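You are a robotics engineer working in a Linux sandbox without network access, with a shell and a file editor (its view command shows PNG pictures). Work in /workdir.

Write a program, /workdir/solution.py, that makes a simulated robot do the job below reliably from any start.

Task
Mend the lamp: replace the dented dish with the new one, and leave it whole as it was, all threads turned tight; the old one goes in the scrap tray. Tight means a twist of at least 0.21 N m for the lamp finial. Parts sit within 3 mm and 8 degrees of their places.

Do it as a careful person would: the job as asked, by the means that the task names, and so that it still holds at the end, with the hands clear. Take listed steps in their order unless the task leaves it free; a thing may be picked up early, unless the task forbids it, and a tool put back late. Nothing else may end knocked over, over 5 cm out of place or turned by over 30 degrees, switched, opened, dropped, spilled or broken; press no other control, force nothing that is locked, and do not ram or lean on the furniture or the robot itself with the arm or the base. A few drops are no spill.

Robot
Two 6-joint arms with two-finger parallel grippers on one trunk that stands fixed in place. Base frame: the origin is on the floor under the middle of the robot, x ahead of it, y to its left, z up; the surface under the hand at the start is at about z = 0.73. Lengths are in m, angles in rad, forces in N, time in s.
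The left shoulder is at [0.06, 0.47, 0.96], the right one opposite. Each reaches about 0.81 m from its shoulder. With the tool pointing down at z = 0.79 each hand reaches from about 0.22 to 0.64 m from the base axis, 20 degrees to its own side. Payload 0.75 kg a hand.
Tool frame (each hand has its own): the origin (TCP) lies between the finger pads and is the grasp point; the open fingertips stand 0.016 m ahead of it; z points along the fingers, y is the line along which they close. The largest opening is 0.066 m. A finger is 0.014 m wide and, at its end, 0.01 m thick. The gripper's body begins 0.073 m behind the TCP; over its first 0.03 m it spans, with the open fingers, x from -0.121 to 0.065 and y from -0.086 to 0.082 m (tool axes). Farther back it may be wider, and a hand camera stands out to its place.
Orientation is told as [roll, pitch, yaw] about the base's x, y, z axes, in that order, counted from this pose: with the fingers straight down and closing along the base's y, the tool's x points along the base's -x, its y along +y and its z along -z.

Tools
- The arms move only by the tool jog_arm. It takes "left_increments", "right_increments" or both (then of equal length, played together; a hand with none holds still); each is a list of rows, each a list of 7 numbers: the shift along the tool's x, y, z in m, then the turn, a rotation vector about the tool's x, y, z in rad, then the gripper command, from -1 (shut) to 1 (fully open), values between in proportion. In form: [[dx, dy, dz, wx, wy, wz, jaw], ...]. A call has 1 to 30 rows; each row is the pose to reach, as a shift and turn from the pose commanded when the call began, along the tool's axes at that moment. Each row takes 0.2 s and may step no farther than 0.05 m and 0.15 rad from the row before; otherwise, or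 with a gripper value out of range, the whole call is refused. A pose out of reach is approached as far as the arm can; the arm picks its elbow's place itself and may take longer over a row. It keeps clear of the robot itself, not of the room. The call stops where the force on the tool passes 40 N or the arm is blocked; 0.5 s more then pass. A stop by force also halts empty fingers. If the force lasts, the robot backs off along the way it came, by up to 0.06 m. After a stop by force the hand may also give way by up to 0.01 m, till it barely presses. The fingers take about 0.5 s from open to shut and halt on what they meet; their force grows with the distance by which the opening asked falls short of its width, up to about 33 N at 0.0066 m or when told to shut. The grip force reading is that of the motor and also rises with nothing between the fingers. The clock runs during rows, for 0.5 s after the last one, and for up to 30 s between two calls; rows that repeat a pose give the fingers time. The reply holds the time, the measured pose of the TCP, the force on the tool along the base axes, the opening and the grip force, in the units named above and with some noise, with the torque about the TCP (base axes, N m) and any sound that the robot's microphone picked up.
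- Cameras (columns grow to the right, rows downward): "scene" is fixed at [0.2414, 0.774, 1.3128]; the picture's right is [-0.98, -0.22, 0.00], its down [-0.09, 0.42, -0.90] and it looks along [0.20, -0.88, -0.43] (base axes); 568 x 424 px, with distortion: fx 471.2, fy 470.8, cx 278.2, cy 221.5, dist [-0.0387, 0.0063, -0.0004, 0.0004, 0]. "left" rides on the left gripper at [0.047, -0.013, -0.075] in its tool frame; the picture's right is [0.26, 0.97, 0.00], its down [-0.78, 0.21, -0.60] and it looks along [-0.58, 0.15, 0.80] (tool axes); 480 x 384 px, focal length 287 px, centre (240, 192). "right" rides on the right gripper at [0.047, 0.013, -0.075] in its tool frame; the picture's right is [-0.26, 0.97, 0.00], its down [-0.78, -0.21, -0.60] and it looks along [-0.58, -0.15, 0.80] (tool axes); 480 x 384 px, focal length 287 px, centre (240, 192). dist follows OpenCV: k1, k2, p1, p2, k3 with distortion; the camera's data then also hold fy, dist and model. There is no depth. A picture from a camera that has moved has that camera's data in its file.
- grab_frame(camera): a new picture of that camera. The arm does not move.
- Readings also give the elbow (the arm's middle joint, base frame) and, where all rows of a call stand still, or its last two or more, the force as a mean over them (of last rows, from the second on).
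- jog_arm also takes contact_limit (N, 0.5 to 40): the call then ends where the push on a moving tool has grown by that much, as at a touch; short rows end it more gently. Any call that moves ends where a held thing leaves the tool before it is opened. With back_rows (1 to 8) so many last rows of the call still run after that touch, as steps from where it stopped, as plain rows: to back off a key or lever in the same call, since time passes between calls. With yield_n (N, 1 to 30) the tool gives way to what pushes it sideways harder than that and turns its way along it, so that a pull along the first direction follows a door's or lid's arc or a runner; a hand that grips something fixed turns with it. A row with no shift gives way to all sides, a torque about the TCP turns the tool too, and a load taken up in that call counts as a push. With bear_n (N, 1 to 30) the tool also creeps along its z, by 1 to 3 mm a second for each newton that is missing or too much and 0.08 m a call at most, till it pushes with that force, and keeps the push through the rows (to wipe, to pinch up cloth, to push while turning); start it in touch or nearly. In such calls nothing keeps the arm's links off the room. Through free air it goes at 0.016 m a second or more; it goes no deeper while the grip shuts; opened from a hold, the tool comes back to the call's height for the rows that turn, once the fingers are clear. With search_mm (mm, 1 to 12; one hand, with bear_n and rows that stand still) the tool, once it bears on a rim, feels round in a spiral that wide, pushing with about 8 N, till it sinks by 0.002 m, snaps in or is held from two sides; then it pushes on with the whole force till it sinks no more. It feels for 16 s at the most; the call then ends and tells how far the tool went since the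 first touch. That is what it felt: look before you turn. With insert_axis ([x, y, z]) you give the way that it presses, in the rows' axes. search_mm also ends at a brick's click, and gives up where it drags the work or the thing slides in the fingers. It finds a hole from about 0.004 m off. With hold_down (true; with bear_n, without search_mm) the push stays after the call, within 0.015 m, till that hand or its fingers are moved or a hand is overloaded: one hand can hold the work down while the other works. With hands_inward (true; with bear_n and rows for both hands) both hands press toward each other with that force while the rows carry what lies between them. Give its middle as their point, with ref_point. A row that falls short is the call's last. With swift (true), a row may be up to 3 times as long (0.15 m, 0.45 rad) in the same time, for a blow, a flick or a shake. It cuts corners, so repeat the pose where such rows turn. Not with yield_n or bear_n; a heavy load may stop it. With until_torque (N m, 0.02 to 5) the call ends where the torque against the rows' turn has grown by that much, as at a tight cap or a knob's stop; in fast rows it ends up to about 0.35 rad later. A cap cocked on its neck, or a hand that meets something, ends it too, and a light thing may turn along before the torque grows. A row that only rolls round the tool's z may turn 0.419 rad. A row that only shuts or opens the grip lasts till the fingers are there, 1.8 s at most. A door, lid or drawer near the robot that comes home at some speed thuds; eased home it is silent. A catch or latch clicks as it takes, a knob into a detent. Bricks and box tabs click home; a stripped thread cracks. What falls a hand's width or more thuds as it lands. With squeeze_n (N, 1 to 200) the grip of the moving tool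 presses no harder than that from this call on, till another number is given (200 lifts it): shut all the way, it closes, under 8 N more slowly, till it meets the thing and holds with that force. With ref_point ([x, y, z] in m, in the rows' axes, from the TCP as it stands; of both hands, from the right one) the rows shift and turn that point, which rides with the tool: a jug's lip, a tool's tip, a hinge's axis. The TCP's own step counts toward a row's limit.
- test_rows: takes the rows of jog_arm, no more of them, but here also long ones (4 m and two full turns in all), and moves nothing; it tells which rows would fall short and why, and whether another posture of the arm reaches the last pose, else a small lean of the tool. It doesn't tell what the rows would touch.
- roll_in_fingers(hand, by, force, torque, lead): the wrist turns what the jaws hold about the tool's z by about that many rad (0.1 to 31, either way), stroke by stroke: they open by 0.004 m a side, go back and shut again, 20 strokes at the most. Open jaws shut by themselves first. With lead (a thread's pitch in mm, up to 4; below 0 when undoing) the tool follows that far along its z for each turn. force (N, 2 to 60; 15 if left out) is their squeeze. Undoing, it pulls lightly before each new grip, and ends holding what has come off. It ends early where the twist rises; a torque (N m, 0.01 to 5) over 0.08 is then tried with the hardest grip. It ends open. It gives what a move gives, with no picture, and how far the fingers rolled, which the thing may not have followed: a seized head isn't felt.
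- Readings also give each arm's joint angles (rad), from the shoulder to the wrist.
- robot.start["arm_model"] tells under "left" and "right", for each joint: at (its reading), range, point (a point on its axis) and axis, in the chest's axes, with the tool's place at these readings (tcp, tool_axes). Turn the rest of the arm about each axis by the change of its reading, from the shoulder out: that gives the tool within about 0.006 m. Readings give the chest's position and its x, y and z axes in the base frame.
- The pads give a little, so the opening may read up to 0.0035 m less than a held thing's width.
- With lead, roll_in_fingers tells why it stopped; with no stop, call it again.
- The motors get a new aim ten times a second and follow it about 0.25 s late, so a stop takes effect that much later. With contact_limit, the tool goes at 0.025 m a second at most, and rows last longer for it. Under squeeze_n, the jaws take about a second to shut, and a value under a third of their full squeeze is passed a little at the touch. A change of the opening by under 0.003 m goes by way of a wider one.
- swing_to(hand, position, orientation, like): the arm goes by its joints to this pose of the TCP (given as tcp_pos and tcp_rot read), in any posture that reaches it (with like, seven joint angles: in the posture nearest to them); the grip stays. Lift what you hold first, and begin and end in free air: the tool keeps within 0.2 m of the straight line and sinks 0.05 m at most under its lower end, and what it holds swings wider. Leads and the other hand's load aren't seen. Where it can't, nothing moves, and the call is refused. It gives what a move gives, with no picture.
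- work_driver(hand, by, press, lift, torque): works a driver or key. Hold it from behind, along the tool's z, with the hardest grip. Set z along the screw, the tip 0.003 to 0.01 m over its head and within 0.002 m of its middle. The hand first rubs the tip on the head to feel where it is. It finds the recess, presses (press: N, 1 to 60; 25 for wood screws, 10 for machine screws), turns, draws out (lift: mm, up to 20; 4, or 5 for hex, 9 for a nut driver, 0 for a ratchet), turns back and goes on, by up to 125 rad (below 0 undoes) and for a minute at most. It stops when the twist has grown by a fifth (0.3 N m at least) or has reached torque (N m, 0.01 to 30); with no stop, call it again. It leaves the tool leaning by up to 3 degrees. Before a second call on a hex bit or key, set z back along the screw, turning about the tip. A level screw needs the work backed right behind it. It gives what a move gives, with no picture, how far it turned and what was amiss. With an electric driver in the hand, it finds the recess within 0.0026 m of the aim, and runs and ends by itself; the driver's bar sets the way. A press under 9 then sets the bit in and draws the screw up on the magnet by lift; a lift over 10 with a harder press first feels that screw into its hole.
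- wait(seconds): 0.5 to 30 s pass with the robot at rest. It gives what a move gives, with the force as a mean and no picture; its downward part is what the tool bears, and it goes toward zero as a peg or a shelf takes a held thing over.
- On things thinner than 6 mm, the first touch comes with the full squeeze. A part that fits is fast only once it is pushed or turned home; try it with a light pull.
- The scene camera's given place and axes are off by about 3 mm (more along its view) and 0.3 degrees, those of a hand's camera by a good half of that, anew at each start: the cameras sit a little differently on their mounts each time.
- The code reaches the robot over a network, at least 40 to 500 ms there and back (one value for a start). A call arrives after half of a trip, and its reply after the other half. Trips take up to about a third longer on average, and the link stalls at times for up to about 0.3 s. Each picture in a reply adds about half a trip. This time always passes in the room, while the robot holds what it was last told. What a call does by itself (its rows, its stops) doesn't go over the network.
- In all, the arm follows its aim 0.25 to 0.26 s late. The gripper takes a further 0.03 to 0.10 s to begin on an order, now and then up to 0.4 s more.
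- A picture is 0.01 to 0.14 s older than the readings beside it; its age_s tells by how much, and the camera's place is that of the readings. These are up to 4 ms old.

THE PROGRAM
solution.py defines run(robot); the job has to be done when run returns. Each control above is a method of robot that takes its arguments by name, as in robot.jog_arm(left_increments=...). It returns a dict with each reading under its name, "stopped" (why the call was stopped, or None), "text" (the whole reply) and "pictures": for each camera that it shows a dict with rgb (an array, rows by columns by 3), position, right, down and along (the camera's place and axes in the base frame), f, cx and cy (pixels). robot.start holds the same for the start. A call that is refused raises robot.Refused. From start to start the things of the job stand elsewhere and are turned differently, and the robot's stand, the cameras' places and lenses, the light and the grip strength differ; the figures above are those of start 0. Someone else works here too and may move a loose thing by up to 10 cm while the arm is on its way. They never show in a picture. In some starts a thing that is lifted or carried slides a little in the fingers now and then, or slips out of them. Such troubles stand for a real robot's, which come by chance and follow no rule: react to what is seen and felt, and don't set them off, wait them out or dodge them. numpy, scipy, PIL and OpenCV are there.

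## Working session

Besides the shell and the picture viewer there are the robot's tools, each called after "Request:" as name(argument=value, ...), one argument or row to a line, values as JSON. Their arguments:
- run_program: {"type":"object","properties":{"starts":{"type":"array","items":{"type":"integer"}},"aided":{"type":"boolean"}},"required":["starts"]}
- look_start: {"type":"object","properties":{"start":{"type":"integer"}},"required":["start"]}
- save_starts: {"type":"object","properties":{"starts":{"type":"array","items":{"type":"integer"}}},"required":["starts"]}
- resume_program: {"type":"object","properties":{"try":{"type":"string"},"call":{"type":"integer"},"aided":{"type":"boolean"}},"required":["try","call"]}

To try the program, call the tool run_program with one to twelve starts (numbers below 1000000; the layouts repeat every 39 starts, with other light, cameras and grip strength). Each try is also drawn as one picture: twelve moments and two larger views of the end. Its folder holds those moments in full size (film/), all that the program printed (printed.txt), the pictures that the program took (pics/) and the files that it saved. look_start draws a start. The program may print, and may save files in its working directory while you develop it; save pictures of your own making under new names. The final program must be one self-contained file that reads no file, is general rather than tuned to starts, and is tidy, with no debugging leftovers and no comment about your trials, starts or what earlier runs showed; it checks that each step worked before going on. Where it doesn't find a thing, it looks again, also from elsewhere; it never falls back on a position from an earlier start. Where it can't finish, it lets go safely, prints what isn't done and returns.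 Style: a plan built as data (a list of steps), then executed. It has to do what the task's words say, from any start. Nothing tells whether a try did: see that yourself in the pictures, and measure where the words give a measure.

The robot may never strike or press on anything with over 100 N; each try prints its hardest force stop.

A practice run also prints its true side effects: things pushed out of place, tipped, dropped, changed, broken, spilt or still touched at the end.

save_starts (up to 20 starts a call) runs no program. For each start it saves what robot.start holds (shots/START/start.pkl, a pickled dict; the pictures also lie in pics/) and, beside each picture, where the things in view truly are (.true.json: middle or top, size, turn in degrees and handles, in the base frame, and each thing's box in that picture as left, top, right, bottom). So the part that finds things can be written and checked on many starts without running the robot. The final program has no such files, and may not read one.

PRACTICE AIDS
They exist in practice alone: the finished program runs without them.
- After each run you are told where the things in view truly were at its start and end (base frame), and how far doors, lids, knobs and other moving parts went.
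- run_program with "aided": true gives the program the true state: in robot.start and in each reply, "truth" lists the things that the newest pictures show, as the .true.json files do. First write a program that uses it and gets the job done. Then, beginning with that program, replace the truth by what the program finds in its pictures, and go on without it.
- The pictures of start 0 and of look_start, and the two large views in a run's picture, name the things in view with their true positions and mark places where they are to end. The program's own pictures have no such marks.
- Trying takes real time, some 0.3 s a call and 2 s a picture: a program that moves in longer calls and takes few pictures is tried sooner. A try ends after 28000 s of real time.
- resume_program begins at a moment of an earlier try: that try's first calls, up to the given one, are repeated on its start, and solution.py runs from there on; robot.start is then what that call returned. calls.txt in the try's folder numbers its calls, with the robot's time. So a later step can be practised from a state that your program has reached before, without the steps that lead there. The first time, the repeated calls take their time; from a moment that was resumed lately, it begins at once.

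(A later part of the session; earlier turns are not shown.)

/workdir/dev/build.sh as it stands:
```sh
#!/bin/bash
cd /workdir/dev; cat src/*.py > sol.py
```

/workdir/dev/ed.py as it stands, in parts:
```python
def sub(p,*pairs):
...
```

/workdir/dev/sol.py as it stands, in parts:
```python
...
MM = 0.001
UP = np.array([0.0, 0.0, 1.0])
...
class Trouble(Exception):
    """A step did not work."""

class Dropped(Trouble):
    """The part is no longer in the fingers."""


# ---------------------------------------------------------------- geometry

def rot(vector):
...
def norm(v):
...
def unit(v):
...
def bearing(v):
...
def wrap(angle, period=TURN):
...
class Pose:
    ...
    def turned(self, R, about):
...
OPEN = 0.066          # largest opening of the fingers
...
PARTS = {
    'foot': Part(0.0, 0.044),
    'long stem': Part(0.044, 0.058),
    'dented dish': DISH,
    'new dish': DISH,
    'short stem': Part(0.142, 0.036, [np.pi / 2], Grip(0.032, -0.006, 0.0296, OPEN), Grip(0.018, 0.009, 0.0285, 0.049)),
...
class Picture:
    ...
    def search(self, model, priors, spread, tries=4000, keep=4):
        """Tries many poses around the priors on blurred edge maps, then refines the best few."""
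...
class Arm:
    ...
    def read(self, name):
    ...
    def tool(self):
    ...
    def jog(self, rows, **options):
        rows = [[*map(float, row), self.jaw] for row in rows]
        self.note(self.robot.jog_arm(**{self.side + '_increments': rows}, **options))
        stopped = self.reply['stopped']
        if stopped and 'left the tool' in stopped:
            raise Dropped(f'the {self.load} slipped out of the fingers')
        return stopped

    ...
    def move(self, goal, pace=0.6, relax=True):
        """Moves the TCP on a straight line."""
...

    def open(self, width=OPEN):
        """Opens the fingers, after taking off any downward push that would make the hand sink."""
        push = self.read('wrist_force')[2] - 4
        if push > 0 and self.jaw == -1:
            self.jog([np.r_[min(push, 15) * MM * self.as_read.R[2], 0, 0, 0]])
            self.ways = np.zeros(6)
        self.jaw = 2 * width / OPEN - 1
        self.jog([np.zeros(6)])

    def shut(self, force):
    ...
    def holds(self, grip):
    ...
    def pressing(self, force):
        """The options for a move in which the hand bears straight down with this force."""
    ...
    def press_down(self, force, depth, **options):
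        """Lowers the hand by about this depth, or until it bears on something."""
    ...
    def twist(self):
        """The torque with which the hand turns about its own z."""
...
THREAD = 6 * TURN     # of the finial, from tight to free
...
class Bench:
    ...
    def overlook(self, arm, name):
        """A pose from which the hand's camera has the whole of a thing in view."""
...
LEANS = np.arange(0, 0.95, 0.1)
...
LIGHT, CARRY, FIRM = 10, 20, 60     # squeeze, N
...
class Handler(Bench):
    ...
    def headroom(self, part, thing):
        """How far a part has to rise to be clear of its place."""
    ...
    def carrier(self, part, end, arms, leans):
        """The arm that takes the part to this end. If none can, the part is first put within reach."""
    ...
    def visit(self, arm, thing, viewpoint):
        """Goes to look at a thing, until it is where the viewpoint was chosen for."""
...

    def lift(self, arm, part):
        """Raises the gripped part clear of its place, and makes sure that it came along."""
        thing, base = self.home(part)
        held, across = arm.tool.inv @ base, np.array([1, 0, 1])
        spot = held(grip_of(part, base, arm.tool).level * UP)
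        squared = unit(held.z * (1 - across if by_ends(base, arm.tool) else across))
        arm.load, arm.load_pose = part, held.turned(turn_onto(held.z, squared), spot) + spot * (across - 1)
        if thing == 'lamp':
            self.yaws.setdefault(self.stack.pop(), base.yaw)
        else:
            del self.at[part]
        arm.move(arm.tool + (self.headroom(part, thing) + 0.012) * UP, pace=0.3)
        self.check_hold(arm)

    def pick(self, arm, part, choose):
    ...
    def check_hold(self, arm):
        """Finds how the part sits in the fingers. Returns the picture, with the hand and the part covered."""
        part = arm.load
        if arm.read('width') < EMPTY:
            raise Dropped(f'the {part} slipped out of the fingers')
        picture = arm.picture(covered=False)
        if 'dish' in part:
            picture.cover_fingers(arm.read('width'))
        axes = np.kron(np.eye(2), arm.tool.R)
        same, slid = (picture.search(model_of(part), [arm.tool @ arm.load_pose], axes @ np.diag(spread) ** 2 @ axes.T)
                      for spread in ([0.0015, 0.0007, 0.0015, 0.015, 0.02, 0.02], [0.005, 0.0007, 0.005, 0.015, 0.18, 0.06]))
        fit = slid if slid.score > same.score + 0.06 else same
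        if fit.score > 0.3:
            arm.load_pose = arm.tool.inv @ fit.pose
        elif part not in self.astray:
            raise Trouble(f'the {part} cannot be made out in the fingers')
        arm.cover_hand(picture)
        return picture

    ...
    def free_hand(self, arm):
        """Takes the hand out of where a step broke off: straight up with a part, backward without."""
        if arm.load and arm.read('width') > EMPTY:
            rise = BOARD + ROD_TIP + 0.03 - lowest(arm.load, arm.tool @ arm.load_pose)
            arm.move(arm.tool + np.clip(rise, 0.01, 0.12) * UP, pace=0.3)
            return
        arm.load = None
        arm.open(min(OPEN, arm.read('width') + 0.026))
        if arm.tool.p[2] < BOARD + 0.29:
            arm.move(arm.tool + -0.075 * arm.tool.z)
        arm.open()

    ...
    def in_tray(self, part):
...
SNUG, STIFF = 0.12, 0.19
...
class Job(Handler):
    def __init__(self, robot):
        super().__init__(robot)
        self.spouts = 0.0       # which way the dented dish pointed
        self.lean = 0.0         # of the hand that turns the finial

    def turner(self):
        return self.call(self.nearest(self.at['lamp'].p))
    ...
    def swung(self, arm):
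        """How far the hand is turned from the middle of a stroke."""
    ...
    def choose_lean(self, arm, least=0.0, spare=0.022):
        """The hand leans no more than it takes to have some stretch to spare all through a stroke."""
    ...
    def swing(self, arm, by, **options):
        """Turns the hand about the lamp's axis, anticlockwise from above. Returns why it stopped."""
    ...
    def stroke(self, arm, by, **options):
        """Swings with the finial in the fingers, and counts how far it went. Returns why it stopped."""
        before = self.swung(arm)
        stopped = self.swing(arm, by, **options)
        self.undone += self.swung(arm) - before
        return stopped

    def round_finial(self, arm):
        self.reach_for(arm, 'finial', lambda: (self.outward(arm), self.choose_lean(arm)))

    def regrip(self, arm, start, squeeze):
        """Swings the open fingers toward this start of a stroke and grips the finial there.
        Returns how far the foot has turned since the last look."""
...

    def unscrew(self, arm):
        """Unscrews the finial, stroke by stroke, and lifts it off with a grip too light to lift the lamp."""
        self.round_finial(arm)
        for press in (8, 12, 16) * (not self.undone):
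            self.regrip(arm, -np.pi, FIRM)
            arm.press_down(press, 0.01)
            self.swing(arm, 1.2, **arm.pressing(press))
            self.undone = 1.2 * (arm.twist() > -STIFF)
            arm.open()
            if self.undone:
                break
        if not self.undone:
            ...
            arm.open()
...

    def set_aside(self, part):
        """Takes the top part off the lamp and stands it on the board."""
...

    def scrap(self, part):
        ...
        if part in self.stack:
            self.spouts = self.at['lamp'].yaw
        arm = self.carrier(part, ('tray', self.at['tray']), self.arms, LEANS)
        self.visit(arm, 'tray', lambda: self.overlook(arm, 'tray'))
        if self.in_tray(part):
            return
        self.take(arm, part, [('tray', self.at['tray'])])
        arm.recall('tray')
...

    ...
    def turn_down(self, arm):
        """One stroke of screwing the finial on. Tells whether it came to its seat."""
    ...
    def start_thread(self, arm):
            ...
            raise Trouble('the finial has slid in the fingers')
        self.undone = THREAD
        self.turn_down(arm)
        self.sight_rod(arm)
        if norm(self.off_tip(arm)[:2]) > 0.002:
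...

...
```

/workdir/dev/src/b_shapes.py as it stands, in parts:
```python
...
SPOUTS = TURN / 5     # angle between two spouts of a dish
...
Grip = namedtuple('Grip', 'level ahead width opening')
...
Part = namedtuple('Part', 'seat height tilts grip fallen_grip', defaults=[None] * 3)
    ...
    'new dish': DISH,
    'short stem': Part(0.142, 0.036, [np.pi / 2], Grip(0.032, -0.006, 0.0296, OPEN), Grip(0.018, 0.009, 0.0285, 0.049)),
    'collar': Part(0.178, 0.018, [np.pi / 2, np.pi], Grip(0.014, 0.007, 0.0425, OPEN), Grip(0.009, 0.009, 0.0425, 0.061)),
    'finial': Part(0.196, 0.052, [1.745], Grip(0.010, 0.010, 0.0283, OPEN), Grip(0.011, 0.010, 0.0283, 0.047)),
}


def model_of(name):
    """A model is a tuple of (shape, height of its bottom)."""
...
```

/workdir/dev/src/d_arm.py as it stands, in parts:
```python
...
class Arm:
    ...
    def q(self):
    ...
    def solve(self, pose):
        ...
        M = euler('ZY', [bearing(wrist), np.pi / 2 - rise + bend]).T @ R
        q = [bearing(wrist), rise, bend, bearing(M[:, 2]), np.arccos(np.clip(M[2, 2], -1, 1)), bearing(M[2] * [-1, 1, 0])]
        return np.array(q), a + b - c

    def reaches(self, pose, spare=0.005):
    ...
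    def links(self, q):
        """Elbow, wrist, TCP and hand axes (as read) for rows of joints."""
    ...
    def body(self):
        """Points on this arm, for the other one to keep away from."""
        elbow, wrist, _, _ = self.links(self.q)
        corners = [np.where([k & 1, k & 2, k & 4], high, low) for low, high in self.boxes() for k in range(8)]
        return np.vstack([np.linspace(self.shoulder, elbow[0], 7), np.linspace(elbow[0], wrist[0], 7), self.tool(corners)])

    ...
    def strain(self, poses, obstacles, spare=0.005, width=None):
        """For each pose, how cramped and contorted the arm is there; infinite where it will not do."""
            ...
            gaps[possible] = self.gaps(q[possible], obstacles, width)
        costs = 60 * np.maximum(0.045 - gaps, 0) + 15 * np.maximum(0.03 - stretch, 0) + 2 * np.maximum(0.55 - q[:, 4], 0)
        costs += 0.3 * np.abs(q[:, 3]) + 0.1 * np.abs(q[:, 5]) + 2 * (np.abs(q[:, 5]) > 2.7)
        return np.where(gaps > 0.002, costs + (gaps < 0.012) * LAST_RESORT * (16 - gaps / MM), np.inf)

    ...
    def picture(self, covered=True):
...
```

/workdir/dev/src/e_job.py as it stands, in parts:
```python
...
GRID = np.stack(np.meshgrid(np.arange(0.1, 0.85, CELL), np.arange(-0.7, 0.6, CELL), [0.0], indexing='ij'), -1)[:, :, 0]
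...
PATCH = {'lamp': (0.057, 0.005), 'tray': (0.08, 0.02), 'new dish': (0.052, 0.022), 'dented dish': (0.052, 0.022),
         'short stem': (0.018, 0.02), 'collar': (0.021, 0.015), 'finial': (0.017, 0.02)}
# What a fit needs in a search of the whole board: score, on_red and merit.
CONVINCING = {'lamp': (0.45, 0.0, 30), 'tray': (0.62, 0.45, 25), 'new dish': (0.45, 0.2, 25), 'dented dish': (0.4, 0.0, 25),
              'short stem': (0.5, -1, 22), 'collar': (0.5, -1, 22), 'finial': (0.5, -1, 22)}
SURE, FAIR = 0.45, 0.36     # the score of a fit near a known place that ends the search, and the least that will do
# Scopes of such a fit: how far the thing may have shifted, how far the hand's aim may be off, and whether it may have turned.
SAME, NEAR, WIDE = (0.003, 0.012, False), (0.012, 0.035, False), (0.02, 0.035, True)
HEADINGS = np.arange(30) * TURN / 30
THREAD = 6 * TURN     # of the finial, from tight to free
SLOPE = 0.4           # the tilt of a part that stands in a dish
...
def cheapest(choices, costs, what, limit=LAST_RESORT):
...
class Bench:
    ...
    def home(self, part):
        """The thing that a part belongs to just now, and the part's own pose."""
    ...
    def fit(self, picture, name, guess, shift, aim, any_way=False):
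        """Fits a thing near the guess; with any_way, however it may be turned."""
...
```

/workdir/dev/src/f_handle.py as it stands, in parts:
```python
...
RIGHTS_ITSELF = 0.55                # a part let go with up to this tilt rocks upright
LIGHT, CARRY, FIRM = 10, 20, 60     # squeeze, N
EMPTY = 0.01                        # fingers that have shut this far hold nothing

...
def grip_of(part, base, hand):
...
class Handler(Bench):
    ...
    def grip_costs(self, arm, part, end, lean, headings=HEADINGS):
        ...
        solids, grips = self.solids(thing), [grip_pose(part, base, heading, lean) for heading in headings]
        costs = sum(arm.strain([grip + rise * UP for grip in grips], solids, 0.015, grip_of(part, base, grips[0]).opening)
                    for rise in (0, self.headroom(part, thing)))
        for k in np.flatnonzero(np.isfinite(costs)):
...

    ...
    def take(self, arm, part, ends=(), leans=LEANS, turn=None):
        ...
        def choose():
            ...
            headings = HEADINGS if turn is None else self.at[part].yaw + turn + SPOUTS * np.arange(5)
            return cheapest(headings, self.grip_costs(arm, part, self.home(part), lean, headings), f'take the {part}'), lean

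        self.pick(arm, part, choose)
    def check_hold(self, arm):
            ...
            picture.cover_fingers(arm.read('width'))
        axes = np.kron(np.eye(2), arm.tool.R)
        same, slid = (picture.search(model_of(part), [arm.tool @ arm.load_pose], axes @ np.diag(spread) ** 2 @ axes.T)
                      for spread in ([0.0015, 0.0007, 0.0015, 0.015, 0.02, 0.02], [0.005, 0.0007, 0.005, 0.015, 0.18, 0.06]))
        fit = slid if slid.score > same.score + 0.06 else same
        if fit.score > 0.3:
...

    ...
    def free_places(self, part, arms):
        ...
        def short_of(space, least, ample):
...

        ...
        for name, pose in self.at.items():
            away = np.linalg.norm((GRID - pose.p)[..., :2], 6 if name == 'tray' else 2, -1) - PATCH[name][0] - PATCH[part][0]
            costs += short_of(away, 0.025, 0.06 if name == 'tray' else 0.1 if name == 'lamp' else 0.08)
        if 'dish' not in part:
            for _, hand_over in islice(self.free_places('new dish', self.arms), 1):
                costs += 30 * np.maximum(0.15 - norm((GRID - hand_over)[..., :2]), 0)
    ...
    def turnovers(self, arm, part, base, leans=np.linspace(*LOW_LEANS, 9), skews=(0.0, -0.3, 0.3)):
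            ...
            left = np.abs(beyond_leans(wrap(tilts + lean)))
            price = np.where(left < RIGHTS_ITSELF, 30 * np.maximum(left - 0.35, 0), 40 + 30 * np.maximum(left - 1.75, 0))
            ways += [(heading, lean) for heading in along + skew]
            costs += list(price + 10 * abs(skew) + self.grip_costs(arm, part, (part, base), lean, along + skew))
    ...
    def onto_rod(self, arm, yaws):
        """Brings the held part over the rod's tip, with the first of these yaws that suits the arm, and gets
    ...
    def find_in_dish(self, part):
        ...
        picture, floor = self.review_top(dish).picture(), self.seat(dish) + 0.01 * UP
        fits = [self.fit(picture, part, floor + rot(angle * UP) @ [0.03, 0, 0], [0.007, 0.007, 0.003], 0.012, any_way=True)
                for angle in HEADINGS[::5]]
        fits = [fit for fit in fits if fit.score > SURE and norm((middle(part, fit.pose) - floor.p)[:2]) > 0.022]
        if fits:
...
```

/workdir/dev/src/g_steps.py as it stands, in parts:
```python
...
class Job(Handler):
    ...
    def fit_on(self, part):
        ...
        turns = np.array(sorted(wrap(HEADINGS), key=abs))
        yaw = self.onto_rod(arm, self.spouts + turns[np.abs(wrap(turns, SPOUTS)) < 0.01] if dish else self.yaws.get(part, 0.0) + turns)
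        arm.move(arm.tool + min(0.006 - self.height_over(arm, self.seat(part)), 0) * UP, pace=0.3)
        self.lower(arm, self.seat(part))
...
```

```bash
cd /workdir/dev; cat ed.py; cat > /tmp/e1.py <<'E'
from ed import sub
sub('d_arm.py',
("""        if stopped and 'left the tool' in stopped:
            raise Dropped(f'the {self.load} slipped out of the fingers')
""","""        if stopped and 'left the tool' in stopped and self.jaw == -1:
            raise Trouble(f'the {self.load or "part"} slipped out of the fingers')
"""),
("""    def open(self, width=OPEN):
        \"\"\"Opens the fingers, after taking off any downward push that would make the hand sink.\"\"\"
        push = self.read('wrist_force')[2] - 4
        if push > 0 and self.jaw == -1:
            self.jog([np.r_[min(push, 15) * MM * self.as_read.R[2], 0, 0, 0]])
            self.ways = np.zeros(6)
""","""    def tug(self, shift):
        \"\"\"Shifts the aim by a few millimetres. The joints are soft, so this pulls gently on a held thing.\"\"\"
        self.jog([np.r_[shift @ self.as_read.R, 0, 0, 0]])

    def open(self, width=OPEN):
        \"\"\"Opens the fingers, after taking off any downward push that would make the hand sink.\"\"\"
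        push = self.read('wrist_force')[2] - 4
        if push > 0 and self.jaw == -1:
            self.tug(min(push, 15) * MM * UP)
            self.ways = np.zeros(6)
"""))
sub('a_geom.py',("""class Dropped(Trouble):
    \"\"\"The part is no longer in the fingers.\"\"\"


""",""))
sub('f_handle.py',
("raise Dropped(f'the {part} slipped","raise Trouble(f'the {part} slipped"),
("""        arm.move(arm.tool + (self.headroom(part, thing) + 0.012) * UP, pace=0.3)
        self.check_hold(arm)
""","""        if not self.pull_up(arm, self.headroom(part, thing) + 0.012):
            arm.load = None
            raise Trouble(f'the {part} does not come free')
        self.check_hold(arm)
"""),
("""    def lift(self, arm, part):""","""    def pull_up(self, arm, rise):
        \"\"\"Raises the hand. Tells whether it rose, which it does not while its load is fast to something.\"\"\"
        height = arm.tool.p[2]
        arm.move(arm.tool + rise * UP, pace=0.3)
        return arm.tool.p[2] > height + 0.008

    def lift(self, arm, part):"""),
("""            arm.move(arm.tool + np.clip(rise, 0.01, 0.12) * UP, pace=0.3)
            return
""","""            if rise < 0.02 or self.pull_up(arm, min(rise, 0.12)):
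                return
"""))
sub('g_steps.py',
("""        self.lean = 0.0         # of the hand that turns the finial
""","""        self.lean = 0.0         # of the hand that turns the finial
        self.stand = None       # where the lamp stood when that hand came to it
"""),
("""        \"\"\"Swings with the finial in the fingers, and counts how far it went. Returns why it stopped.\"\"\"
        before = self.swung(arm)
""","""        \"\"\"Swings with the finial in the fingers, and counts how far it went. Returns why it stopped.
        Strokes tend to walk the lamp aside, so the hand holds against that.\"\"\"
        walked, before = (self.at['lamp'].p - self.stand) * [1, 1, 0], self.swung(arm)
        if norm(walked) > 0.003:
            arm.tug(-unit(walked) * min(0.5 * norm(walked), 0.004))
"""),
("""self.choose_lean(arm)))

    def regrip""","""self.choose_lean(arm)))
        self.stand = self.at['lamp'].p

    def regrip"""),
(("    def unscrew(self, arm):","    def set_aside("),'''    def loosen(self, arm):
        """Breaks the finial loose, pressing so that the foot stays."""
        for press in (8, 12, 16):
            self.regrip(arm, -np.pi, FIRM)
            arm.press_down(press, 0.01)
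            self.swing(arm, 1.2, **arm.pressing(press))
            self.undone = 1.2 * (arm.twist() > -STIFF)
            arm.open()
            if self.undone:
                return
        raise Trouble('the finial does not come loose')

    def unscrew(self, arm):
        """Unscrews the finial, stroke by stroke, and lifts it off. The last stroke goes past the thread's end.
        It pulls a little, so that the thread does not bind, with a grip too light to lift the lamp."""
        self.round_finial(arm)
        if not self.undone:
            self.loosen(arm)
        while self.undone < THREAD - 0.4:
            self.regrip(arm, -np.pi, CARRY)
            self.stroke(arm, min(2 * self.sweep, THREAD - 0.2 - self.undone), **arm.pressing(3))
            arm.open()
        self.regrip(arm, -0.8, LIGHT)
        arm.tug(0.004 * UP)
        self.stroke(arm, 1.6)
        self.lift(arm, 'finial')
        if not arm.holds(PARTS['finial'].grip):
            arm.load = None
            raise Trouble('the finial is still on its thread')
        arm.shut(CARRY)

'''),
("""            self.spouts = self.at['lamp'].yaw
        arm = self.carrier(part, ('tray', self.at['tray']), self.arms, LEANS)
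        self.visit(arm, 'tray', lambda: self.overlook(arm, 'tray'))
        if self.in_tray(part):
            return
""","""            self.spouts = self.at['lamp'].yaw
        elif self.in_tray(part):
            return
        arm = self.carrier(part, ('tray', self.at['tray']), self.arms, LEANS)
        self.visit(arm, 'tray', lambda: self.overlook(arm, 'tray'))
"""),
("""        self.undone = THREAD
        self.turn_down(arm)
""","""        self.undone, self.stand = THREAD, self.at['lamp'].p
        self.turn_down(arm)
"""))
E
PYTHONPATH=. python /tmp/e1.py && bash build.sh && grep -n Dropped sol.py mock*.py harness.py driver.py
```

```text
def sub(p,*pairs):
    p='/workdir/dev/src/'+p;s=open(p).read()
    for a,b in pairs:
        if isinstance(a,tuple):
            i=s.index(a[0]);j=s.index(a[1],i) if a[1] else len(s);s=s[:i]+b+s[j:]
        else:
            assert s.count(a)==1,(p,a,s.count(a));s=s.replace(a,b)
    open(p,'w').write(s)
```

```bash
cd /workdir/dev; cat > /tmp/e2.py <<'E'
from ed import sub
sub('g_steps.py',("        self.undone += self.swung(arm) - before\n","        self.undone = min(self.undone + self.swung(arm) - before, THREAD)\n"))
E
PYTHONPATH=. python /tmp/e2.py; bash build.sh; python -m pyflakes sol.py 2>&1 | head; awk 'length>120{print FILENAME": "FNR": "length}' src/*.py; python - <<'E'
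import re,ast
s=open('sol.py').read()
t=ast.parse(s)
names=set()
for n in ast.walk(t):
    if isinstance(n,(ast.FunctionDef,ast.ClassDef)): names.add(n.name)
for n in t.body:
    if isinstance(n,ast.Assign):
        for x in ast.walk(n.targets[0]):
            if isinstance(x,ast.Name): names.add(x.id)
    if isinstance(n,(ast.Import,ast.ImportFrom)):
        for a in n.names: names.add(a.asname or a.name)
print([n for n in names if len(re.findall(r'\b'+n+r'\b',s))<2])
attrs=set(re.findall(r'self\.(\w+) ?=',s))
print([a for a in attrs if len(re.findall(r'\.'+a+r'\b',s))<2])
E
```

```text
python3.13: No module named pyflakes
src/b_shapes.py: 159: 122
src/d_arm.py: 69: 122
src/d_arm.py: 108: 123
src/d_arm.py: 232: 121
src/e_job.py: 12: 124
src/e_job.py: 15: 126
src/f_handle.py: 53: 122
src/f_handle.py: 153: 124
src/f_handle.py: 167: 125
src/f_handle.py: 238: 125
src/f_handle.py: 281: 121
src/f_handle.py: 418: 123
src/g_steps.py: 164: 135
['__add__', 'run', '__call__', '__matmul__']
[]
```

```bash
cd /workdir/dev; cat > /tmp/e3.py <<'E'
from ed import sub
sub('b_shapes.py',("""    'short stem': Part(0.142, 0.036, [np.pi / 2], Grip(0.032, -0.006, 0.0296, OPEN), Grip(0.018, 0.009, 0.0285, 0.049)),
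    'collar': Part(0.178, 0.018, [np.pi / 2, np.pi], Grip(0.014, 0.007, 0.0425, OPEN), Grip(0.009, 0.009, 0.0425, 0.061)),
    'finial': Part(0.196, 0.052, [1.745], Grip(0.010, 0.010, 0.0283, OPEN), Grip(0.011, 0.010, 0.0283, 0.047)),
""","""    'short stem': Part(0.142, 0.036, [np.pi / 2],
                       Grip(0.032, -0.006, 0.0296, OPEN), Grip(0.018, 0.009, 0.0285, 0.049)),
    'collar': Part(0.178, 0.018, [np.pi / 2, np.pi],
                   Grip(0.014, 0.007, 0.0425, OPEN), Grip(0.009, 0.009, 0.0425, 0.061)),
    'finial': Part(0.196, 0.052, [1.745],
                   Grip(0.010, 0.010, 0.0283, OPEN), Grip(0.011, 0.010, 0.0283, 0.047)),
"""))
sub('d_arm.py',
("""        q = [bearing(wrist), rise, bend, bearing(M[:, 2]), np.arccos(np.clip(M[2, 2], -1, 1)), bearing(M[2] * [-1, 1, 0])]
        return np.array(q), a + b - c
""","""        hand = bearing(M[:, 2]), np.arccos(np.clip(M[2, 2], -1, 1)), bearing(M[2] * [-1, 1, 0])
        return np.array([bearing(wrist), rise, bend, *hand]), a + b - c
"""),
("""        elbow, wrist, _, _ = self.links(self.q)
        corners =""","""        (elbow,), (wrist,), _, _ = self.links(self.q)
        corners ="""),
("np.linspace(self.shoulder, elbow[0], 7), np.linspace(elbow[0], wrist[0], 7)","np.linspace(self.shoulder, elbow, 7), np.linspace(elbow, wrist, 7)"),
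("""        costs = 60 * np.maximum(0.045 - gaps, 0) + 15 * np.maximum(0.03 - stretch, 0) + 2 * np.maximum(0.55 - q[:, 4], 0)
        costs += 0.3 * np.abs(q[:, 3]) + 0.1 * np.abs(q[:, 5]) + 2 * (np.abs(q[:, 5]) > 2.7)
""","""        twist, pitch, roll = np.abs(q[:, 3:].T)
        costs = 60 * np.maximum(0.045 - gaps, 0) + 15 * np.maximum(0.03 - stretch, 0)
        costs += 0.3 * twist + 2 * np.maximum(0.55 - pitch, 0) + 0.1 * roll + 2 * (roll > 2.7)
"""))
sub('e_job.py',
(("CONVINCING = {","HEADINGS = "),"""CONVINCING = {'lamp': (0.45, 0.0, 30), 'tray': (0.62, 0.45, 25), 'new dish': (0.45, 0.2, 25),
              'dented dish': (0.4, 0.0, 25), **dict.fromkeys(['short stem', 'collar', 'finial'], (0.5, -1, 22))}
SURE, FAIR = 0.45, 0.36     # the score of a fit near a known place that ends the search, and the least that will do
# Scopes of such a fit: how far the thing may have shifted, how far the hand's aim may be off,
# and whether the thing may have turned.
SAME, NEAR, WIDE = (0.003, 0.012, False), (0.012, 0.035, False), (0.02, 0.035, True)
"""))
sub('f_handle.py',
("""        costs = sum(arm.strain([grip + rise * UP for grip in grips], solids, 0.015, grip_of(part, base, grips[0]).opening)
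""","""        opening = grip_of(part, base, grips[0]).opening
        costs = sum(arm.strain([grip + rise * UP for grip in grips], solids, 0.015, opening)
"""),
("""            return cheapest(headings, self.grip_costs(arm, part, self.home(part), lean, headings), f'take the {part}'), lean
""","""            costs = self.grip_costs(arm, part, self.home(part), lean, headings)
            return cheapest(headings, costs, f'take the {part}'), lean
"""),
("""        axes = np.kron(np.eye(2), arm.tool.R)
        same, slid = (picture.search(model_of(part), [arm.tool @ arm.load_pose], axes @ np.diag(spread) ** 2 @ axes.T)
                      for spread in ([0.0015, 0.0007, 0.0015, 0.015, 0.02, 0.02], [0.005, 0.0007, 0.005, 0.015, 0.18, 0.06]))
""","""        axes = np.kron(np.eye(2), arm.tool.R)
        same, slid = (picture.search(model_of(part), [arm.tool @ arm.load_pose], axes @ np.diag(spread) ** 2 @ axes.T)
                      for spread in (HELD, SLID))
"""),
("""EMPTY = 0.01 ""","""# How far a part may be from where it was gripped (shift and turn, in tool axes), if it is held fast or has slid.
HELD, SLID = [0.0015, 0.0007, 0.0015, 0.015, 0.02, 0.02], [0.005, 0.0007, 0.005, 0.015, 0.18, 0.06]
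EMPTY = 0.01 """),
("""            away = np.linalg.norm((GRID - pose.p)[..., :2], 6 if name == 'tray' else 2, -1) - PATCH[name][0] - PATCH[part][0]
            costs += short_of(away, 0.025, 0.06 if name == 'tray' else 0.1 if name == 'lamp' else 0.08)
""","""            away = np.linalg.norm((GRID - pose.p)[..., :2], 6 if name == 'tray' else 2, -1)
            ample = 0.06 if name == 'tray' else 0.1 if name == 'lamp' else 0.08
            costs += short_of(away - PATCH[name][0] - PATCH[part][0], 0.025, ample)
"""),
("""            price = np.where(left < RIGHTS_ITSELF, 30 * np.maximum(left - 0.35, 0), 40 + 30 * np.maximum(left - 1.75, 0))
""","""            price = np.where(left < RIGHTS_ITSELF, 30 * (left - 0.35).clip(0), 40 + 30 * (left - 1.75).clip(0))
"""),
("""        fits = [self.fit(picture, part, floor + rot(angle * UP) @ [0.03, 0, 0], [0.007, 0.007, 0.003], 0.012, any_way=True)
                for angle in HEADINGS[::5]]
""","""        guesses = [floor + rot(angle * UP) @ [0.03, 0, 0] for angle in HEADINGS[::5]]
        fits = [self.fit(picture, part, guess, [0.007, 0.007, 0.003], 0.012, any_way=True) for guess in guesses]
"""))
sub('g_steps.py',
("""        yaw = self.onto_rod(arm, self.spouts + turns[np.abs(wrap(turns, SPOUTS)) < 0.01] if dish else self.yaws.get(part, 0.0) + turns)
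""","""        yaws = self.spouts + turns[np.abs(wrap(turns, SPOUTS)) < 0.01] if dish else self.yaws.get(part, 0.0) + turns
        yaw = self.onto_rod(arm, yaws)
"""))
E
PYTHONPATH=. python /tmp/e3.py; python - <<'E'
p='/workdir/dev/src/f_handle.py';s=open(p).read()
a=s.index("# How far a part may be from where");b=s.index("EMPTY = 0.01")
c=s.index("\n",b)+1
s=s[:a]+s[b:c]+s[a:b]+s[c:];open(p,'w').write(s)
E
bash build.sh; sed -n 1,12p src/f_handle.py; awk 'length>120{print FILENAME": "FNR": "length}' src/*.py; cd ..; OMP_NUM_THREADS=1 python dev/mock.py 3 2>&1 | tail -3
cat > dev/slips.json <<'E'
{"134": {"1": 0.025}, "130": {"1": 0.04, "3": 0.13}, "143": {"1": 0.03, "3": 0.15}, "140": {"2": 0.12, "3": 0.11}, "146": {"2": 0.075, "4": 0.15},
 "157": {"8": 0.30}, "164": {"5": 0.2}, "175": {"4": 0.08}, "161": {"5": 0.1, "7": 0.05}, "166": {"6": 0.03, "8": 0.05}}
E
cp dev/driver.py solution.py
```

```text
# ---------------------------------------------------------------- taking and placing a part

LEANS = np.arange(0, 0.95, 0.1)
LOW_LEANS = (-0.52, 0.85)           # how far the hand can lean back and forward just over the board
RIGHTS_ITSELF = 0.55                # a part let go with up to this tilt rocks upright
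LIGHT, CARRY, FIRM = 10, 20, 60     # squeeze, N
EMPTY = 0.01                        # fingers that have shut this far hold nothing
# How far a part may be from where it was gripped (shift and turn, in tool axes), if it is held fast or has slid.
HELD, SLID = [0.0015, 0.0007, 0.0015, 0.015, 0.02, 0.02], [0.005, 0.0007, 0.005, 0.015, 0.18, 0.06]


def by_ends(base, hand):
3 ok t=527 calls=205 pics=59 cpu=39 fin:r0.00 ^10 [0.28 -0.29 gap 56] col:r0.00 ^50 [0.49 -0.23 gap 64] sho:r0.00 ^46 [0.52 -0.14 gap 55] den:l0.50 ^10 [0.42 0.25 gap -132] new:r0.00 ^26 sho:r0.00 ^0 col:r0.10 ^42 fin:r0.00 ^1
```

Request:
run_program(
  starts=[153,134,138,130,143,140,146,157,164,175,161,166],
  aided=true,
)

```text
start 153: the program ran to its end; ended at 1673 s after 752 calls; force stops 0; side effects: none; picture: runs/036_start153/film.png
truly, at the start (base frame, m): lamp foot middle [0.379, -0.003, 0.847], turned -122.0 degrees; long stem middle [0.379, -0.003, 0.818], turned -122.0 degrees; dish middle [0.466, -0.253, 0.765], turned 40.0 degrees; short stem middle [0.379, -0.003, 0.905], turned -122.0 degrees; lotus collar middle [0.379, -0.003, 0.932], turned -122.0 degrees; lamp finial middle [0.379, -0.003, 0.967], turned -122.0 degrees; dented dish middle [0.379, -0.003, 0.867], turned -122.0 degrees; scrap tray top [0.467, 0.199, 0.749], turned -90.0 degrees; red work board middle [0.452, -0.076, 0.737], turned -90.0 degrees; scrap tray middle [0.467, 0.199, 0.757], turned -90.0 degrees
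truly, at the end (base frame, m): lamp foot middle [0.378, 0.016, 0.847], turned -136.0 degrees; long stem middle [0.379, 0.016, 0.818], turned -137.0 degrees; dish middle [0.379, 0.016, 0.867], turned 79.0 degrees; short stem middle [0.379, 0.015, 0.905], turned -135.0 degrees; lotus collar middle [0.379, 0.016, 0.932], turned 150.0 degrees; lamp finial middle [0.378, 0.016, 0.967], turned -98.0 degrees; dented dish middle [0.465, 0.195, 0.769], turned -100.0 degrees; scrap tray top [0.468, 0.2, 0.749], turned -90.0 degrees; red work board middle [0.453, -0.075, 0.737], turned -90.0 degrees; scrap tray middle [0.468, 0.2, 0.757], turned -90.0 degrees
752 The lamp is mended.

start 134: the program ran to its end; ended at 2010 s after 823 calls; force stops 0; side effects: none; picture: runs/036_start134/film.png
truly, at the start (base frame, m): lamp foot middle [0.481, 0.098, 0.847], turned -91.0 degrees; long stem middle [0.481, 0.098, 0.818], turned -91.0 degrees; dish middle [0.484, -0.067, 0.765], turned 157.0 degrees; short stem middle [0.481, 0.098, 0.905], turned -91.0 degrees; lotus collar middle [0.481, 0.098, 0.932], turned -91.0 degrees; lamp finial middle [0.481, 0.098, 0.967], turned -91.0 degrees; dented dish middle [0.481, 0.098, 0.867], turned -91.0 degrees; scrap tray top [0.455, 0.307, 0.749], turned -89.0 degrees; scrap tray middle [0.455, 0.307, 0.757], turned -89.0 degrees; red work board middle [0.443, 0.032, 0.737], turned -89.0 degrees
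truly, at the end (base frame, m): lamp foot middle [0.5, 0.091, 0.847], turned -98.0 degrees; long stem middle [0.499, 0.091, 0.818], turned -93.0 degrees; dish middle [0.499, 0.091, 0.867], turned -160.0 degrees; short stem middle [0.499, 0.091, 0.905], turned -101.0 degrees; lotus collar middle [0.499, 0.091, 0.932], turned -101.0 degrees; lamp finial middle [0.5, 0.091, 0.967], turned 20.0 degrees; dented dish middle [0.452, 0.302, 0.769], turned -55.0 degrees; scrap tray top [0.456, 0.307, 0.749], turned -89.0 degrees; red work board middle [0.444, 0.032, 0.737], turned -89.0 degrees; scrap tray middle [0.456, 0.307, 0.757], turned -89.0 degrees
295 Could not unscrew the finial: the finial slipped out of the fingers
298 Could not unscrew the finial: the finial slipped out of the fingers
380 Could not lay the dented dish in the tray: the dented dish slipped out of the fingers
419 Could not put on the new dish: there is no way to carry the new dish
823 The lamp is mended.

start 138: the program ran to its end; ended at 850 s after 375 calls; force stops 0; side effects: none; picture: runs/036_start138/film.png
truly, at the start (base frame, m): lamp foot middle [0.391, -0.135, 0.847], turned -49.0 degrees; long stem middle [0.391, -0.135, 0.818], turned -49.0 degrees; dish middle [0.351, -0.339, 0.765], turned 140.0 degrees; short stem middle [0.391, -0.135, 0.905], turned -49.0 degrees; lotus collar middle [0.391, -0.135, 0.932], turned -49.0 degrees; lamp finial middle [0.391, -0.135, 0.967], turned -49.0 degrees; dented dish middle [0.391, -0.135, 0.867], turned -49.0 degrees; scrap tray top [0.409, 0.203, 0.749], turned -90.0 degrees; scrap tray middle [0.409, 0.203, 0.757], turned -90.0 degrees; red work board middle [0.396, -0.073, 0.737], turned -90.0 degrees
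truly, at the end (base frame, m): lamp foot middle [0.402, -0.117, 0.847], turned -60.0 degrees; long stem middle [0.402, -0.117, 0.818], turned -60.0 degrees; dish middle [0.402, -0.117, 0.867], turned 12.0 degrees; short stem middle [0.402, -0.116, 0.905], turned -61.0 degrees; lotus collar middle [0.402, -0.116, 0.932], turned -60.0 degrees; lamp finial middle [0.402, -0.117, 0.967], turned 117.0 degrees; dented dish middle [0.411, 0.199, 0.769], turned 110.0 degrees; scrap tray top [0.409, 0.203, 0.749], turned -90.0 degrees; red work board middle [0.396, -0.072, 0.737], turned -90.0 degrees; leaflet middle [0.702, -0.128, 0.863], turned -89.0 degrees
375 The lamp is mended.

start 130: the program ran to its end; ended at 960 s after 434 calls; force stops 0; side effects: none; picture: runs/036_start130/film.png
truly, at the start (base frame, m): lamp foot middle [0.398, -0.054, 0.847], turned -149.0 degrees; long stem middle [0.398, -0.054, 0.818], turned -149.0 degrees; dish middle [0.369, -0.245, 0.765], turned 149.0 degrees; short stem middle [0.398, -0.054, 0.905], turned -149.0 degrees; lotus collar middle [0.398, -0.054, 0.932], turned -149.0 degrees; lamp finial middle [0.398, -0.054, 0.967], turned -149.0 degrees; dented dish middle [0.398, -0.054, 0.867], turned -149.0 degrees; scrap tray top [0.367, 0.149, 0.749], turned -90.0 degrees; red work board middle [0.352, -0.126, 0.737], turned -90.0 degrees; scrap tray middle [0.367, 0.149, 0.757], turned -90.0 degrees; leaflet middle [0.68, -0.122, 0.863], turned -91.0 degrees
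truly, at the end (base frame, m): lamp foot middle [0.405, -0.045, 0.847], turned -159.0 degrees; long stem middle [0.405, -0.045, 0.818], turned -159.0 degrees; dish middle [0.405, -0.045, 0.867], turned -157.0 degrees; short stem middle [0.405, -0.045, 0.905], turned -23.0 degrees; lotus collar middle [0.405, -0.045, 0.932], turned -159.0 degrees; lamp finial middle [0.405, -0.045, 0.967], turned -42.0 degrees; dented dish middle [0.368, 0.148, 0.769], turned 88.0 degrees; scrap tray top [0.367, 0.149, 0.749], turned -90.0 degrees; red work board middle [0.352, -0.126, 0.737], turned -90.0 degrees; scrap tray middle [0.367, 0.149, 0.757], turned -90.0 degrees; leaflet middle [0.68, -0.122, 0.863], turned -91.0 degrees
115 Could not unscrew the finial: the finial slipped out of the fingers
151 Could not take off the short stem: the short stem slipped out of the fingers
166 Could not take off the short stem: the short stem slipped out of the fingers
434 The lamp is mended.

start 143: the program ran to its end; ended at 1025 s after 465 calls; force stops 0; side effects: none; picture: runs/036_start143/film.png
truly, at the start (base frame, m): lamp foot middle [0.347, -0.012, 0.847], turned -121.0 degrees; long stem middle [0.347, -0.012, 0.818], turned -121.0 degrees; dish middle [0.429, -0.298, 0.765], turned -112.0 degrees; short stem middle [0.347, -0.012, 0.905], turned -121.0 degrees; lotus collar middle [0.347, -0.012, 0.932], turned -121.0 degrees; lamp finial middle [0.347, -0.012, 0.967], turned -121.0 degrees; dented dish middle [0.347, -0.012, 0.867], turned -121.0 degrees; scrap tray top [0.461, 0.253, 0.749], turned -89.0 degrees; red work board middle [0.451, -0.022, 0.737], turned -89.0 degrees; scrap tray middle [0.461, 0.253, 0.757], turned -89.0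 degrees
truly, at the end (base frame, m): lamp foot middle [0.349, -0.002, 0.847], turned -147.0 degrees; dish middle [0.349, -0.002, 0.867], turned -3.0 degrees; short stem middle [0.349, -0.002, 0.905], turned -146.0 degrees; lotus collar middle [0.349, -0.002, 0.932], turned -146.0 degrees; lamp finial middle [0.349, -0.002, 0.967], turned 127.0 degrees; dented dish middle [0.461, 0.254, 0.769], turned -101.0 degrees; scrap tray top [0.461, 0.253, 0.749], turned -89.0 degrees; red work board middle [0.451, -0.022, 0.737], turned -89.0 degrees; scrap tray middle [0.461, 0.253, 0.757], turned -89.0 degrees
115 Could not unscrew the finial: the finial slipped out of the fingers
180 Could not take off the short stem: the short stem slipped out of the fingers
465 The lamp is mended.

start 140: the program ran to its end; ended at 713 s after 270 calls; force stops 6, the hardest at 45 N; side effects: none; picture: runs/036_start140/film.png
truly, at the start (base frame, m): lamp foot middle [0.336, -0.068, 0.847], turned -142.0 degrees; long stem middle [0.336, -0.068, 0.818], turned -142.0 degrees; dish middle [0.333, -0.232, 0.765], turned -17.0 degrees; short stem middle [0.336, -0.068, 0.905], turned -142.0 degrees; lotus collar middle [0.336, -0.068, 0.932], turned -142.0 degrees; lamp finial middle [0.336, -0.068, 0.967], turned -142.0 degrees; dented dish middle [0.336, -0.068, 0.867], turned -142.0 degrees; scrap tray top [0.368, 0.147, 0.749], turned -91.0 degrees; scrap tray middle [0.368, 0.147, 0.757], turned -91.0 degrees; red work board middle [0.349, -0.128, 0.737], turned -91.0 degrees
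truly, at the end (base frame, m): lamp foot middle [0.336, -0.068, 0.847], turned -139.0 degrees; long stem middle [0.336, -0.068, 0.818], turned -139.0 degrees; dish middle [0.333, -0.232, 0.765], turned -17.0 degrees; short stem middle [0.28, -0.393, 0.763], turned 163.0 degrees; lotus collar middle [0.44, -0.445, 0.754], turned -80.0 degrees; lamp finial middle [0.395, -0.375, 0.771], turned -147.0 degrees; dented dish middle [0.362, 0.142, 0.769], turned -171.0 degrees; scrap tray top [0.369, 0.147, 0.749], turned -91.0 degrees
117 Could not take off the collar: the collar slipped out of the fingers
209 Could not take off the collar: the right arm was stopped: stopped in row 3 (right hand): the force on the tool passed its limit at 43 N (the readings are from after the stop); the commanded pose is now the measured one
220 Could not take off the collar: the right arm was stopped: stopped in row 3 (right hand): the force on the tool passed its limit at 44 N (the readings are from after the stop); the commanded pose is now the measured one
231 Could not take off the collar: the right arm was stopped: stopped in row 3 (right hand): the force on the tool passed its limit at 42 N (the readings are from after the stop); the commanded pose is now the measured one
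242 Could not take off the collar: the right arm was stopped: stopped in row 3 (right hand): the force on the tool passed its limit at 44 N (the readings are from after the stop); the commanded pose is now the measured one
253 Could not take off the collar: the right arm was stopped: stopped in row 4 (right hand): the force on the tool passed its limit at 40 N (the readings are from after the stop); the commanded pose is now the measured one
264 Could not take off the collar: the right arm was stopped: stopped in row 3 (right hand): the force on the tool passed its limit at 45 N (the readings are from after the stop); the commanded pose is now the measured one
270 Not done: take off the collar; take off the short stem; lay the dented dish in the tray; put on the new dish; put on the short stem; put on the collar; screw on the finial; tighten the finial; take the hands away and look the lamp over

start 146: the program ran to its end; ended at 1179 s after 600 calls; force stops 0; side effects: none; picture: runs/036_start146/film.png
truly, at the start (base frame, m): lamp foot middle [0.391, 0.048, 0.847], turned -140.0 degrees; long stem middle [0.391, 0.048, 0.818], turned -140.0 degrees; dish middle [0.462, -0.293, 0.765], turned -46.0 degrees; short stem middle [0.391, 0.048, 0.905], turned -140.0 degrees; lotus collar middle [0.391, 0.048, 0.932], turned -140.0 degrees; lamp finial middle [0.391, 0.048, 0.967], turned -140.0 degrees; dented dish middle [0.391, 0.048, 0.867], turned -140.0 degrees; scrap tray top [0.468, 0.237, 0.749], turned -91.0 degrees; red work board middle [0.447, -0.037, 0.737], turned -91.0 degrees; scrap tray middle [0.468, 0.237, 0.757], turned -91.0 degrees
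truly, at the end (base frame, m): lamp foot middle [0.404, 0.046, 0.847], turned -151.0 degrees; long stem middle [0.404, 0.046, 0.818], turned -153.0 degrees; dish middle [0.403, 0.046, 0.867], turned -79.0 degrees; short stem middle [0.403, 0.046, 0.905], turned -165.0 degrees; lotus collar middle [0.404, 0.046, 0.932], turned 18.0 degrees; lamp finial middle [0.404, 0.046, 0.967], turned 93.0 degrees; dented dish middle [0.466, 0.239, 0.769], turned -107.0 degrees; scrap tray top [0.469, 0.237, 0.749], turned -91.0 degrees; scrap tray middle [0.469, 0.237, 0.757], turned -91.0 degrees; red work board middle [0.448, -0.037, 0.737], turned -91.0 degrees
105 Could not unscrew the finial: the finial is still on its thread
148 Could not take off the collar: the collar slipped out of the fingers
194 Could not lay the dented dish in the tray: the dented dish slipped out of the fingers
600 The lamp is mended.

start 157: the program ran to its end; ended at 1650 s after 703 calls; force stops 0; side effects: none; picture: runs/036_start157/film.png
truly, at the start (base frame, m): lamp foot middle [0.412, 0.039, 0.847], turned -133.0 degrees; long stem middle [0.412, 0.039, 0.818], turned -133.0 degrees; dish middle [0.375, -0.281, 0.765], turned -132.0 degrees; short stem middle [0.412, 0.039, 0.905], turned -133.0 degrees; lotus collar middle [0.412, 0.039, 0.932], turned -133.0 degrees; lamp finial middle [0.412, 0.039, 0.967], turned -133.0 degrees; dented dish middle [0.412, 0.039, 0.867], turned -133.0 degrees; scrap tray top [0.414, 0.263, 0.749], turned -91.0 degrees; scrap tray middle [0.414, 0.263, 0.757], turned -91.0 degrees; red work board middle [0.397, -0.012, 0.737], turned -91.0 degrees
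truly, at the end (base frame, m): lamp foot middle [0.415, 0.033, 0.847], turned -128.0 degrees; long stem middle [0.415, 0.034, 0.818], turned -128.0 degrees; dish middle [0.415, 0.034, 0.867], turned 16.0 degrees; short stem middle [0.415, 0.033, 0.905], turned -94.0 degrees; lotus collar middle [0.415, 0.033, 0.932], turned -130.0 degrees; lamp finial middle [0.524, 0.055, 0.771], turned 18.0 degrees; dented dish middle [0.411, 0.257, 0.769], turned -105.0 degrees; scrap tray top [0.415, 0.263, 0.749], turned -91.0 degrees; scrap tray middle [0.415, 0.263, 0.757], turned -91.0 degrees
490 Could not screw on the finial: the finial slipped out of the fingers
662 Could not screw on the finial: there is no way to carry the finial
669 Could not screw on the finial: there is no way to carry the finial
676 Could not screw on the finial: there is no way to carry the finial
683 Could not screw on the finial: there is no way to carry the finial
690 Could not screw on the finial: there is no way to carry the finial
697 Could not screw on the finial: there is no way to carry the finial
703 Not done: screw on the finial; tighten the finial; take the hands away and look the lamp over

start 164: the program ran to its end; ended at 1783 s after 780 calls; force stops 0; side effects: none; picture: runs/036_start164/film.png
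truly, at the start (base frame, m): lamp foot middle [0.483, -0.105, 0.847], turned -90.0 degrees; long stem middle [0.483, -0.105, 0.818], turned -90.0 degrees; dish middle [0.366, -0.29, 0.765], turned -134.0 degrees; short stem middle [0.483, -0.105, 0.905], turned -90.0 degrees; lotus collar middle [0.483, -0.105, 0.932], turned -90.0 degrees; lamp finial middle [0.483, -0.105, 0.967], turned -90.0 degrees; dented dish middle [0.483, -0.105, 0.867], turned -90.0 degrees; scrap tray top [0.417, 0.249, 0.749], turned -90.0 degrees; red work board middle [0.402, -0.026, 0.737], turned -90.0 degrees; scrap tray middle [0.417, 0.249, 0.757], turned -90.0 degrees
truly, at the end (base frame, m): lamp foot middle [0.488, -0.096, 0.847], turned -96.0 degrees; long stem middle [0.488, -0.096, 0.818], turned -95.0 degrees; dish middle [0.489, -0.096, 0.867], turned -95.0 degrees; short stem middle [0.488, -0.096, 0.905], turned -95.0 degrees; lotus collar middle [0.488, -0.096, 0.932], turned -92.0 degrees; lamp finial middle [0.488, -0.096, 0.967], turned -61.0 degrees; dented dish middle [0.414, 0.256, 0.769], turned -176.0 degrees; scrap tray top [0.418, 0.25, 0.749], turned -90.0 degrees; red work board middle [0.403, -0.025, 0.737], turned -90.0 degrees; scrap tray middle [0.418, 0.25, 0.757], turned -90.0 degrees; leaflet middle [0.726, 0.019, 0.863], turned -90.0 degrees
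368 Could not put on the new dish: the new dish slipped out of the fingers
780 The lamp is mended.

start 175: the program ran to its end; ended at 940 s after 396 calls; force stops 0; side effects: none; picture: runs/036_start175/film.png
truly, at the start (base frame, m): lamp foot middle [0.378, -0.021, 0.847], turned -44.0 degrees; long stem middle [0.378, -0.021, 0.818], turned -44.0 degrees; dish middle [0.334, -0.314, 0.765], turned -71.0 degrees; short stem middle [0.378, -0.021, 0.905], turned -44.0 degrees; lotus collar middle [0.378, -0.021, 0.932], turned -44.0 degrees; lamp finial middle [0.378, -0.021, 0.967], turned -44.0 degrees; dented dish middle [0.378, -0.021, 0.867], turned -44.0 degrees; scrap tray top [0.369, 0.202, 0.749], turned -91.0 degrees; red work board middle [0.35, -0.073, 0.737], turned -91.0 degrees; scrap tray middle [0.369, 0.202, 0.757], turned -91.0 degrees
truly, at the end (base frame, m): lamp foot middle [0.38, -0.019, 0.847], turned -42.0 degrees; long stem middle [0.38, -0.019, 0.818], turned -42.0 degrees; dish middle [0.334, -0.313, 0.765], turned -71.0 degrees; lotus collar middle [0.324, -0.155, 0.754], turned -41.0 degrees; lamp finial middle [0.459, -0.227, 0.771], turned 14.0 degrees; dented dish middle [0.37, 0.2, 0.769], turned -29.0 degrees; scrap tray top [0.37, 0.202, 0.749], turned -91.0 degrees; scrap tray middle [0.37, 0.202, 0.757], turned -91.0 degrees
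311 Could not take off the collar: the collar slipped out of the fingers
369 Could not take off the collar: there is no way to get at the collar
374 Could not take off the collar: there is no way to get at the collar
379 Could not take off the collar: there is no way to get at the collar
383 Could not take off the collar: there is no way to get at the collar
387 Could not take off the collar: there is no way to get at the collar
391 Could not take off the collar: there is no way to get at the collar
396 Not done: take off the collar; take off the short stem; lay the dented dish in the tray; put on the new dish; put on the short stem; put on the collar; screw on the finial; tighten the finial; take the hands away and look the lamp over

start 161: the program ran to its end; ended at 1111 s after 436 calls; force stops 0; side effects: none; picture: runs/036_start161/film.png
truly, at the start (base frame, m): lamp foot middle [0.332, -0.145, 0.847], turned -130.0 degrees; long stem middle [0.332, -0.145, 0.818], turned -130.0 degrees; dish middle [0.431, -0.344, 0.765], turned -108.0 degrees; short stem middle [0.332, -0.145, 0.905], turned -130.0 degrees; lotus collar middle [0.332, -0.145, 0.932], turned -130.0 degrees; lamp finial middle [0.332, -0.145, 0.967], turned -130.0 degrees; dented dish middle [0.332, -0.145, 0.867], turned -130.0 degrees; scrap tray top [0.406, 0.085, 0.749], turned -89.0 degrees; scrap tray middle [0.406, 0.085, 0.757], turned -89.0 degrees; red work board middle [0.395, -0.19, 0.737], turned -89.0 degrees; leaflet middle [0.707, -0.17, 0.863], turned -88.0 degrees
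truly, at the end (base frame, m): lamp foot middle [0.341, -0.13, 0.847], turned -141.0 degrees; dish middle [0.341, -0.129, 0.867], turned 74.0 degrees; short stem middle [0.342, -0.129, 0.905], turned -141.0 degrees; lotus collar middle [0.342, -0.129, 0.932], turned 50.0 degrees; lamp finial middle [0.341, -0.13, 0.967], turned 25.0 degrees; dented dish middle [0.402, 0.091, 0.769], turned -104.0 degrees; scrap tray top [0.406, 0.085, 0.749], turned -89.0 degrees; red work board middle [0.395, -0.19, 0.737], turned -89.0 degrees; scrap tray middle [0.406, 0.085, 0.757], turned -89.0 degrees
194 Could not put on the new dish: the new dish slipped out of the fingers
272 Could not put on the collar: the collar slipped out of the fingers
436 The lamp is mended.

start 166: the program ran to its end; ended at 1018 s after 440 calls; force stops 0; side effects: none; picture: runs/036_start166/film.png
truly, at the start (base frame, m): lamp foot middle [0.399, -0.088, 0.847], turned -62.0 degrees; long stem middle [0.399, -0.088, 0.818], turned -62.0 degrees; dish middle [0.356, -0.273, 0.765], turned -42.0 degrees; short stem middle [0.399, -0.088, 0.905], turned -62.0 degrees; lotus collar middle [0.399, -0.088, 0.932], turned -62.0 degrees; lamp finial middle [0.399, -0.088, 0.967], turned -62.0 degrees; dented dish middle [0.399, -0.088, 0.867], turned -62.0 degrees; scrap tray top [0.456, 0.244, 0.749], turned -89.0 degrees; red work board middle [0.444, -0.031, 0.737], turned -89.0 degrees; scrap tray middle [0.456, 0.244, 0.757], turned -89.0 degrees
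truly, at the end (base frame, m): lamp foot middle [0.407, -0.073, 0.847], turned -72.0 degrees; long stem middle [0.407, -0.072, 0.818], turned -72.0 degrees; dish middle [0.407, -0.072, 0.867], turned -144.0 degrees; short stem middle [0.407, -0.072, 0.905], turned 144.0 degrees; lotus collar middle [0.407, -0.072, 0.932], turned -72.0 degrees; lamp finial middle [0.407, -0.073, 0.967], turned 94.0 degrees; dented dish middle [0.452, 0.242, 0.769], turned -169.0 degrees; scrap tray top [0.456, 0.244, 0.749], turned -89.0 degrees; red work board middle [0.444, -0.031, 0.737], turned -89.0 degrees; scrap tray middle [0.456, 0.244, 0.757], turned -89.0 degrees
231 Could not put on the short stem: the short stem slipped out of the fingers
298 Could not screw on the finial: the finial slipped out of the fingers
440 The lamp is mended.
```

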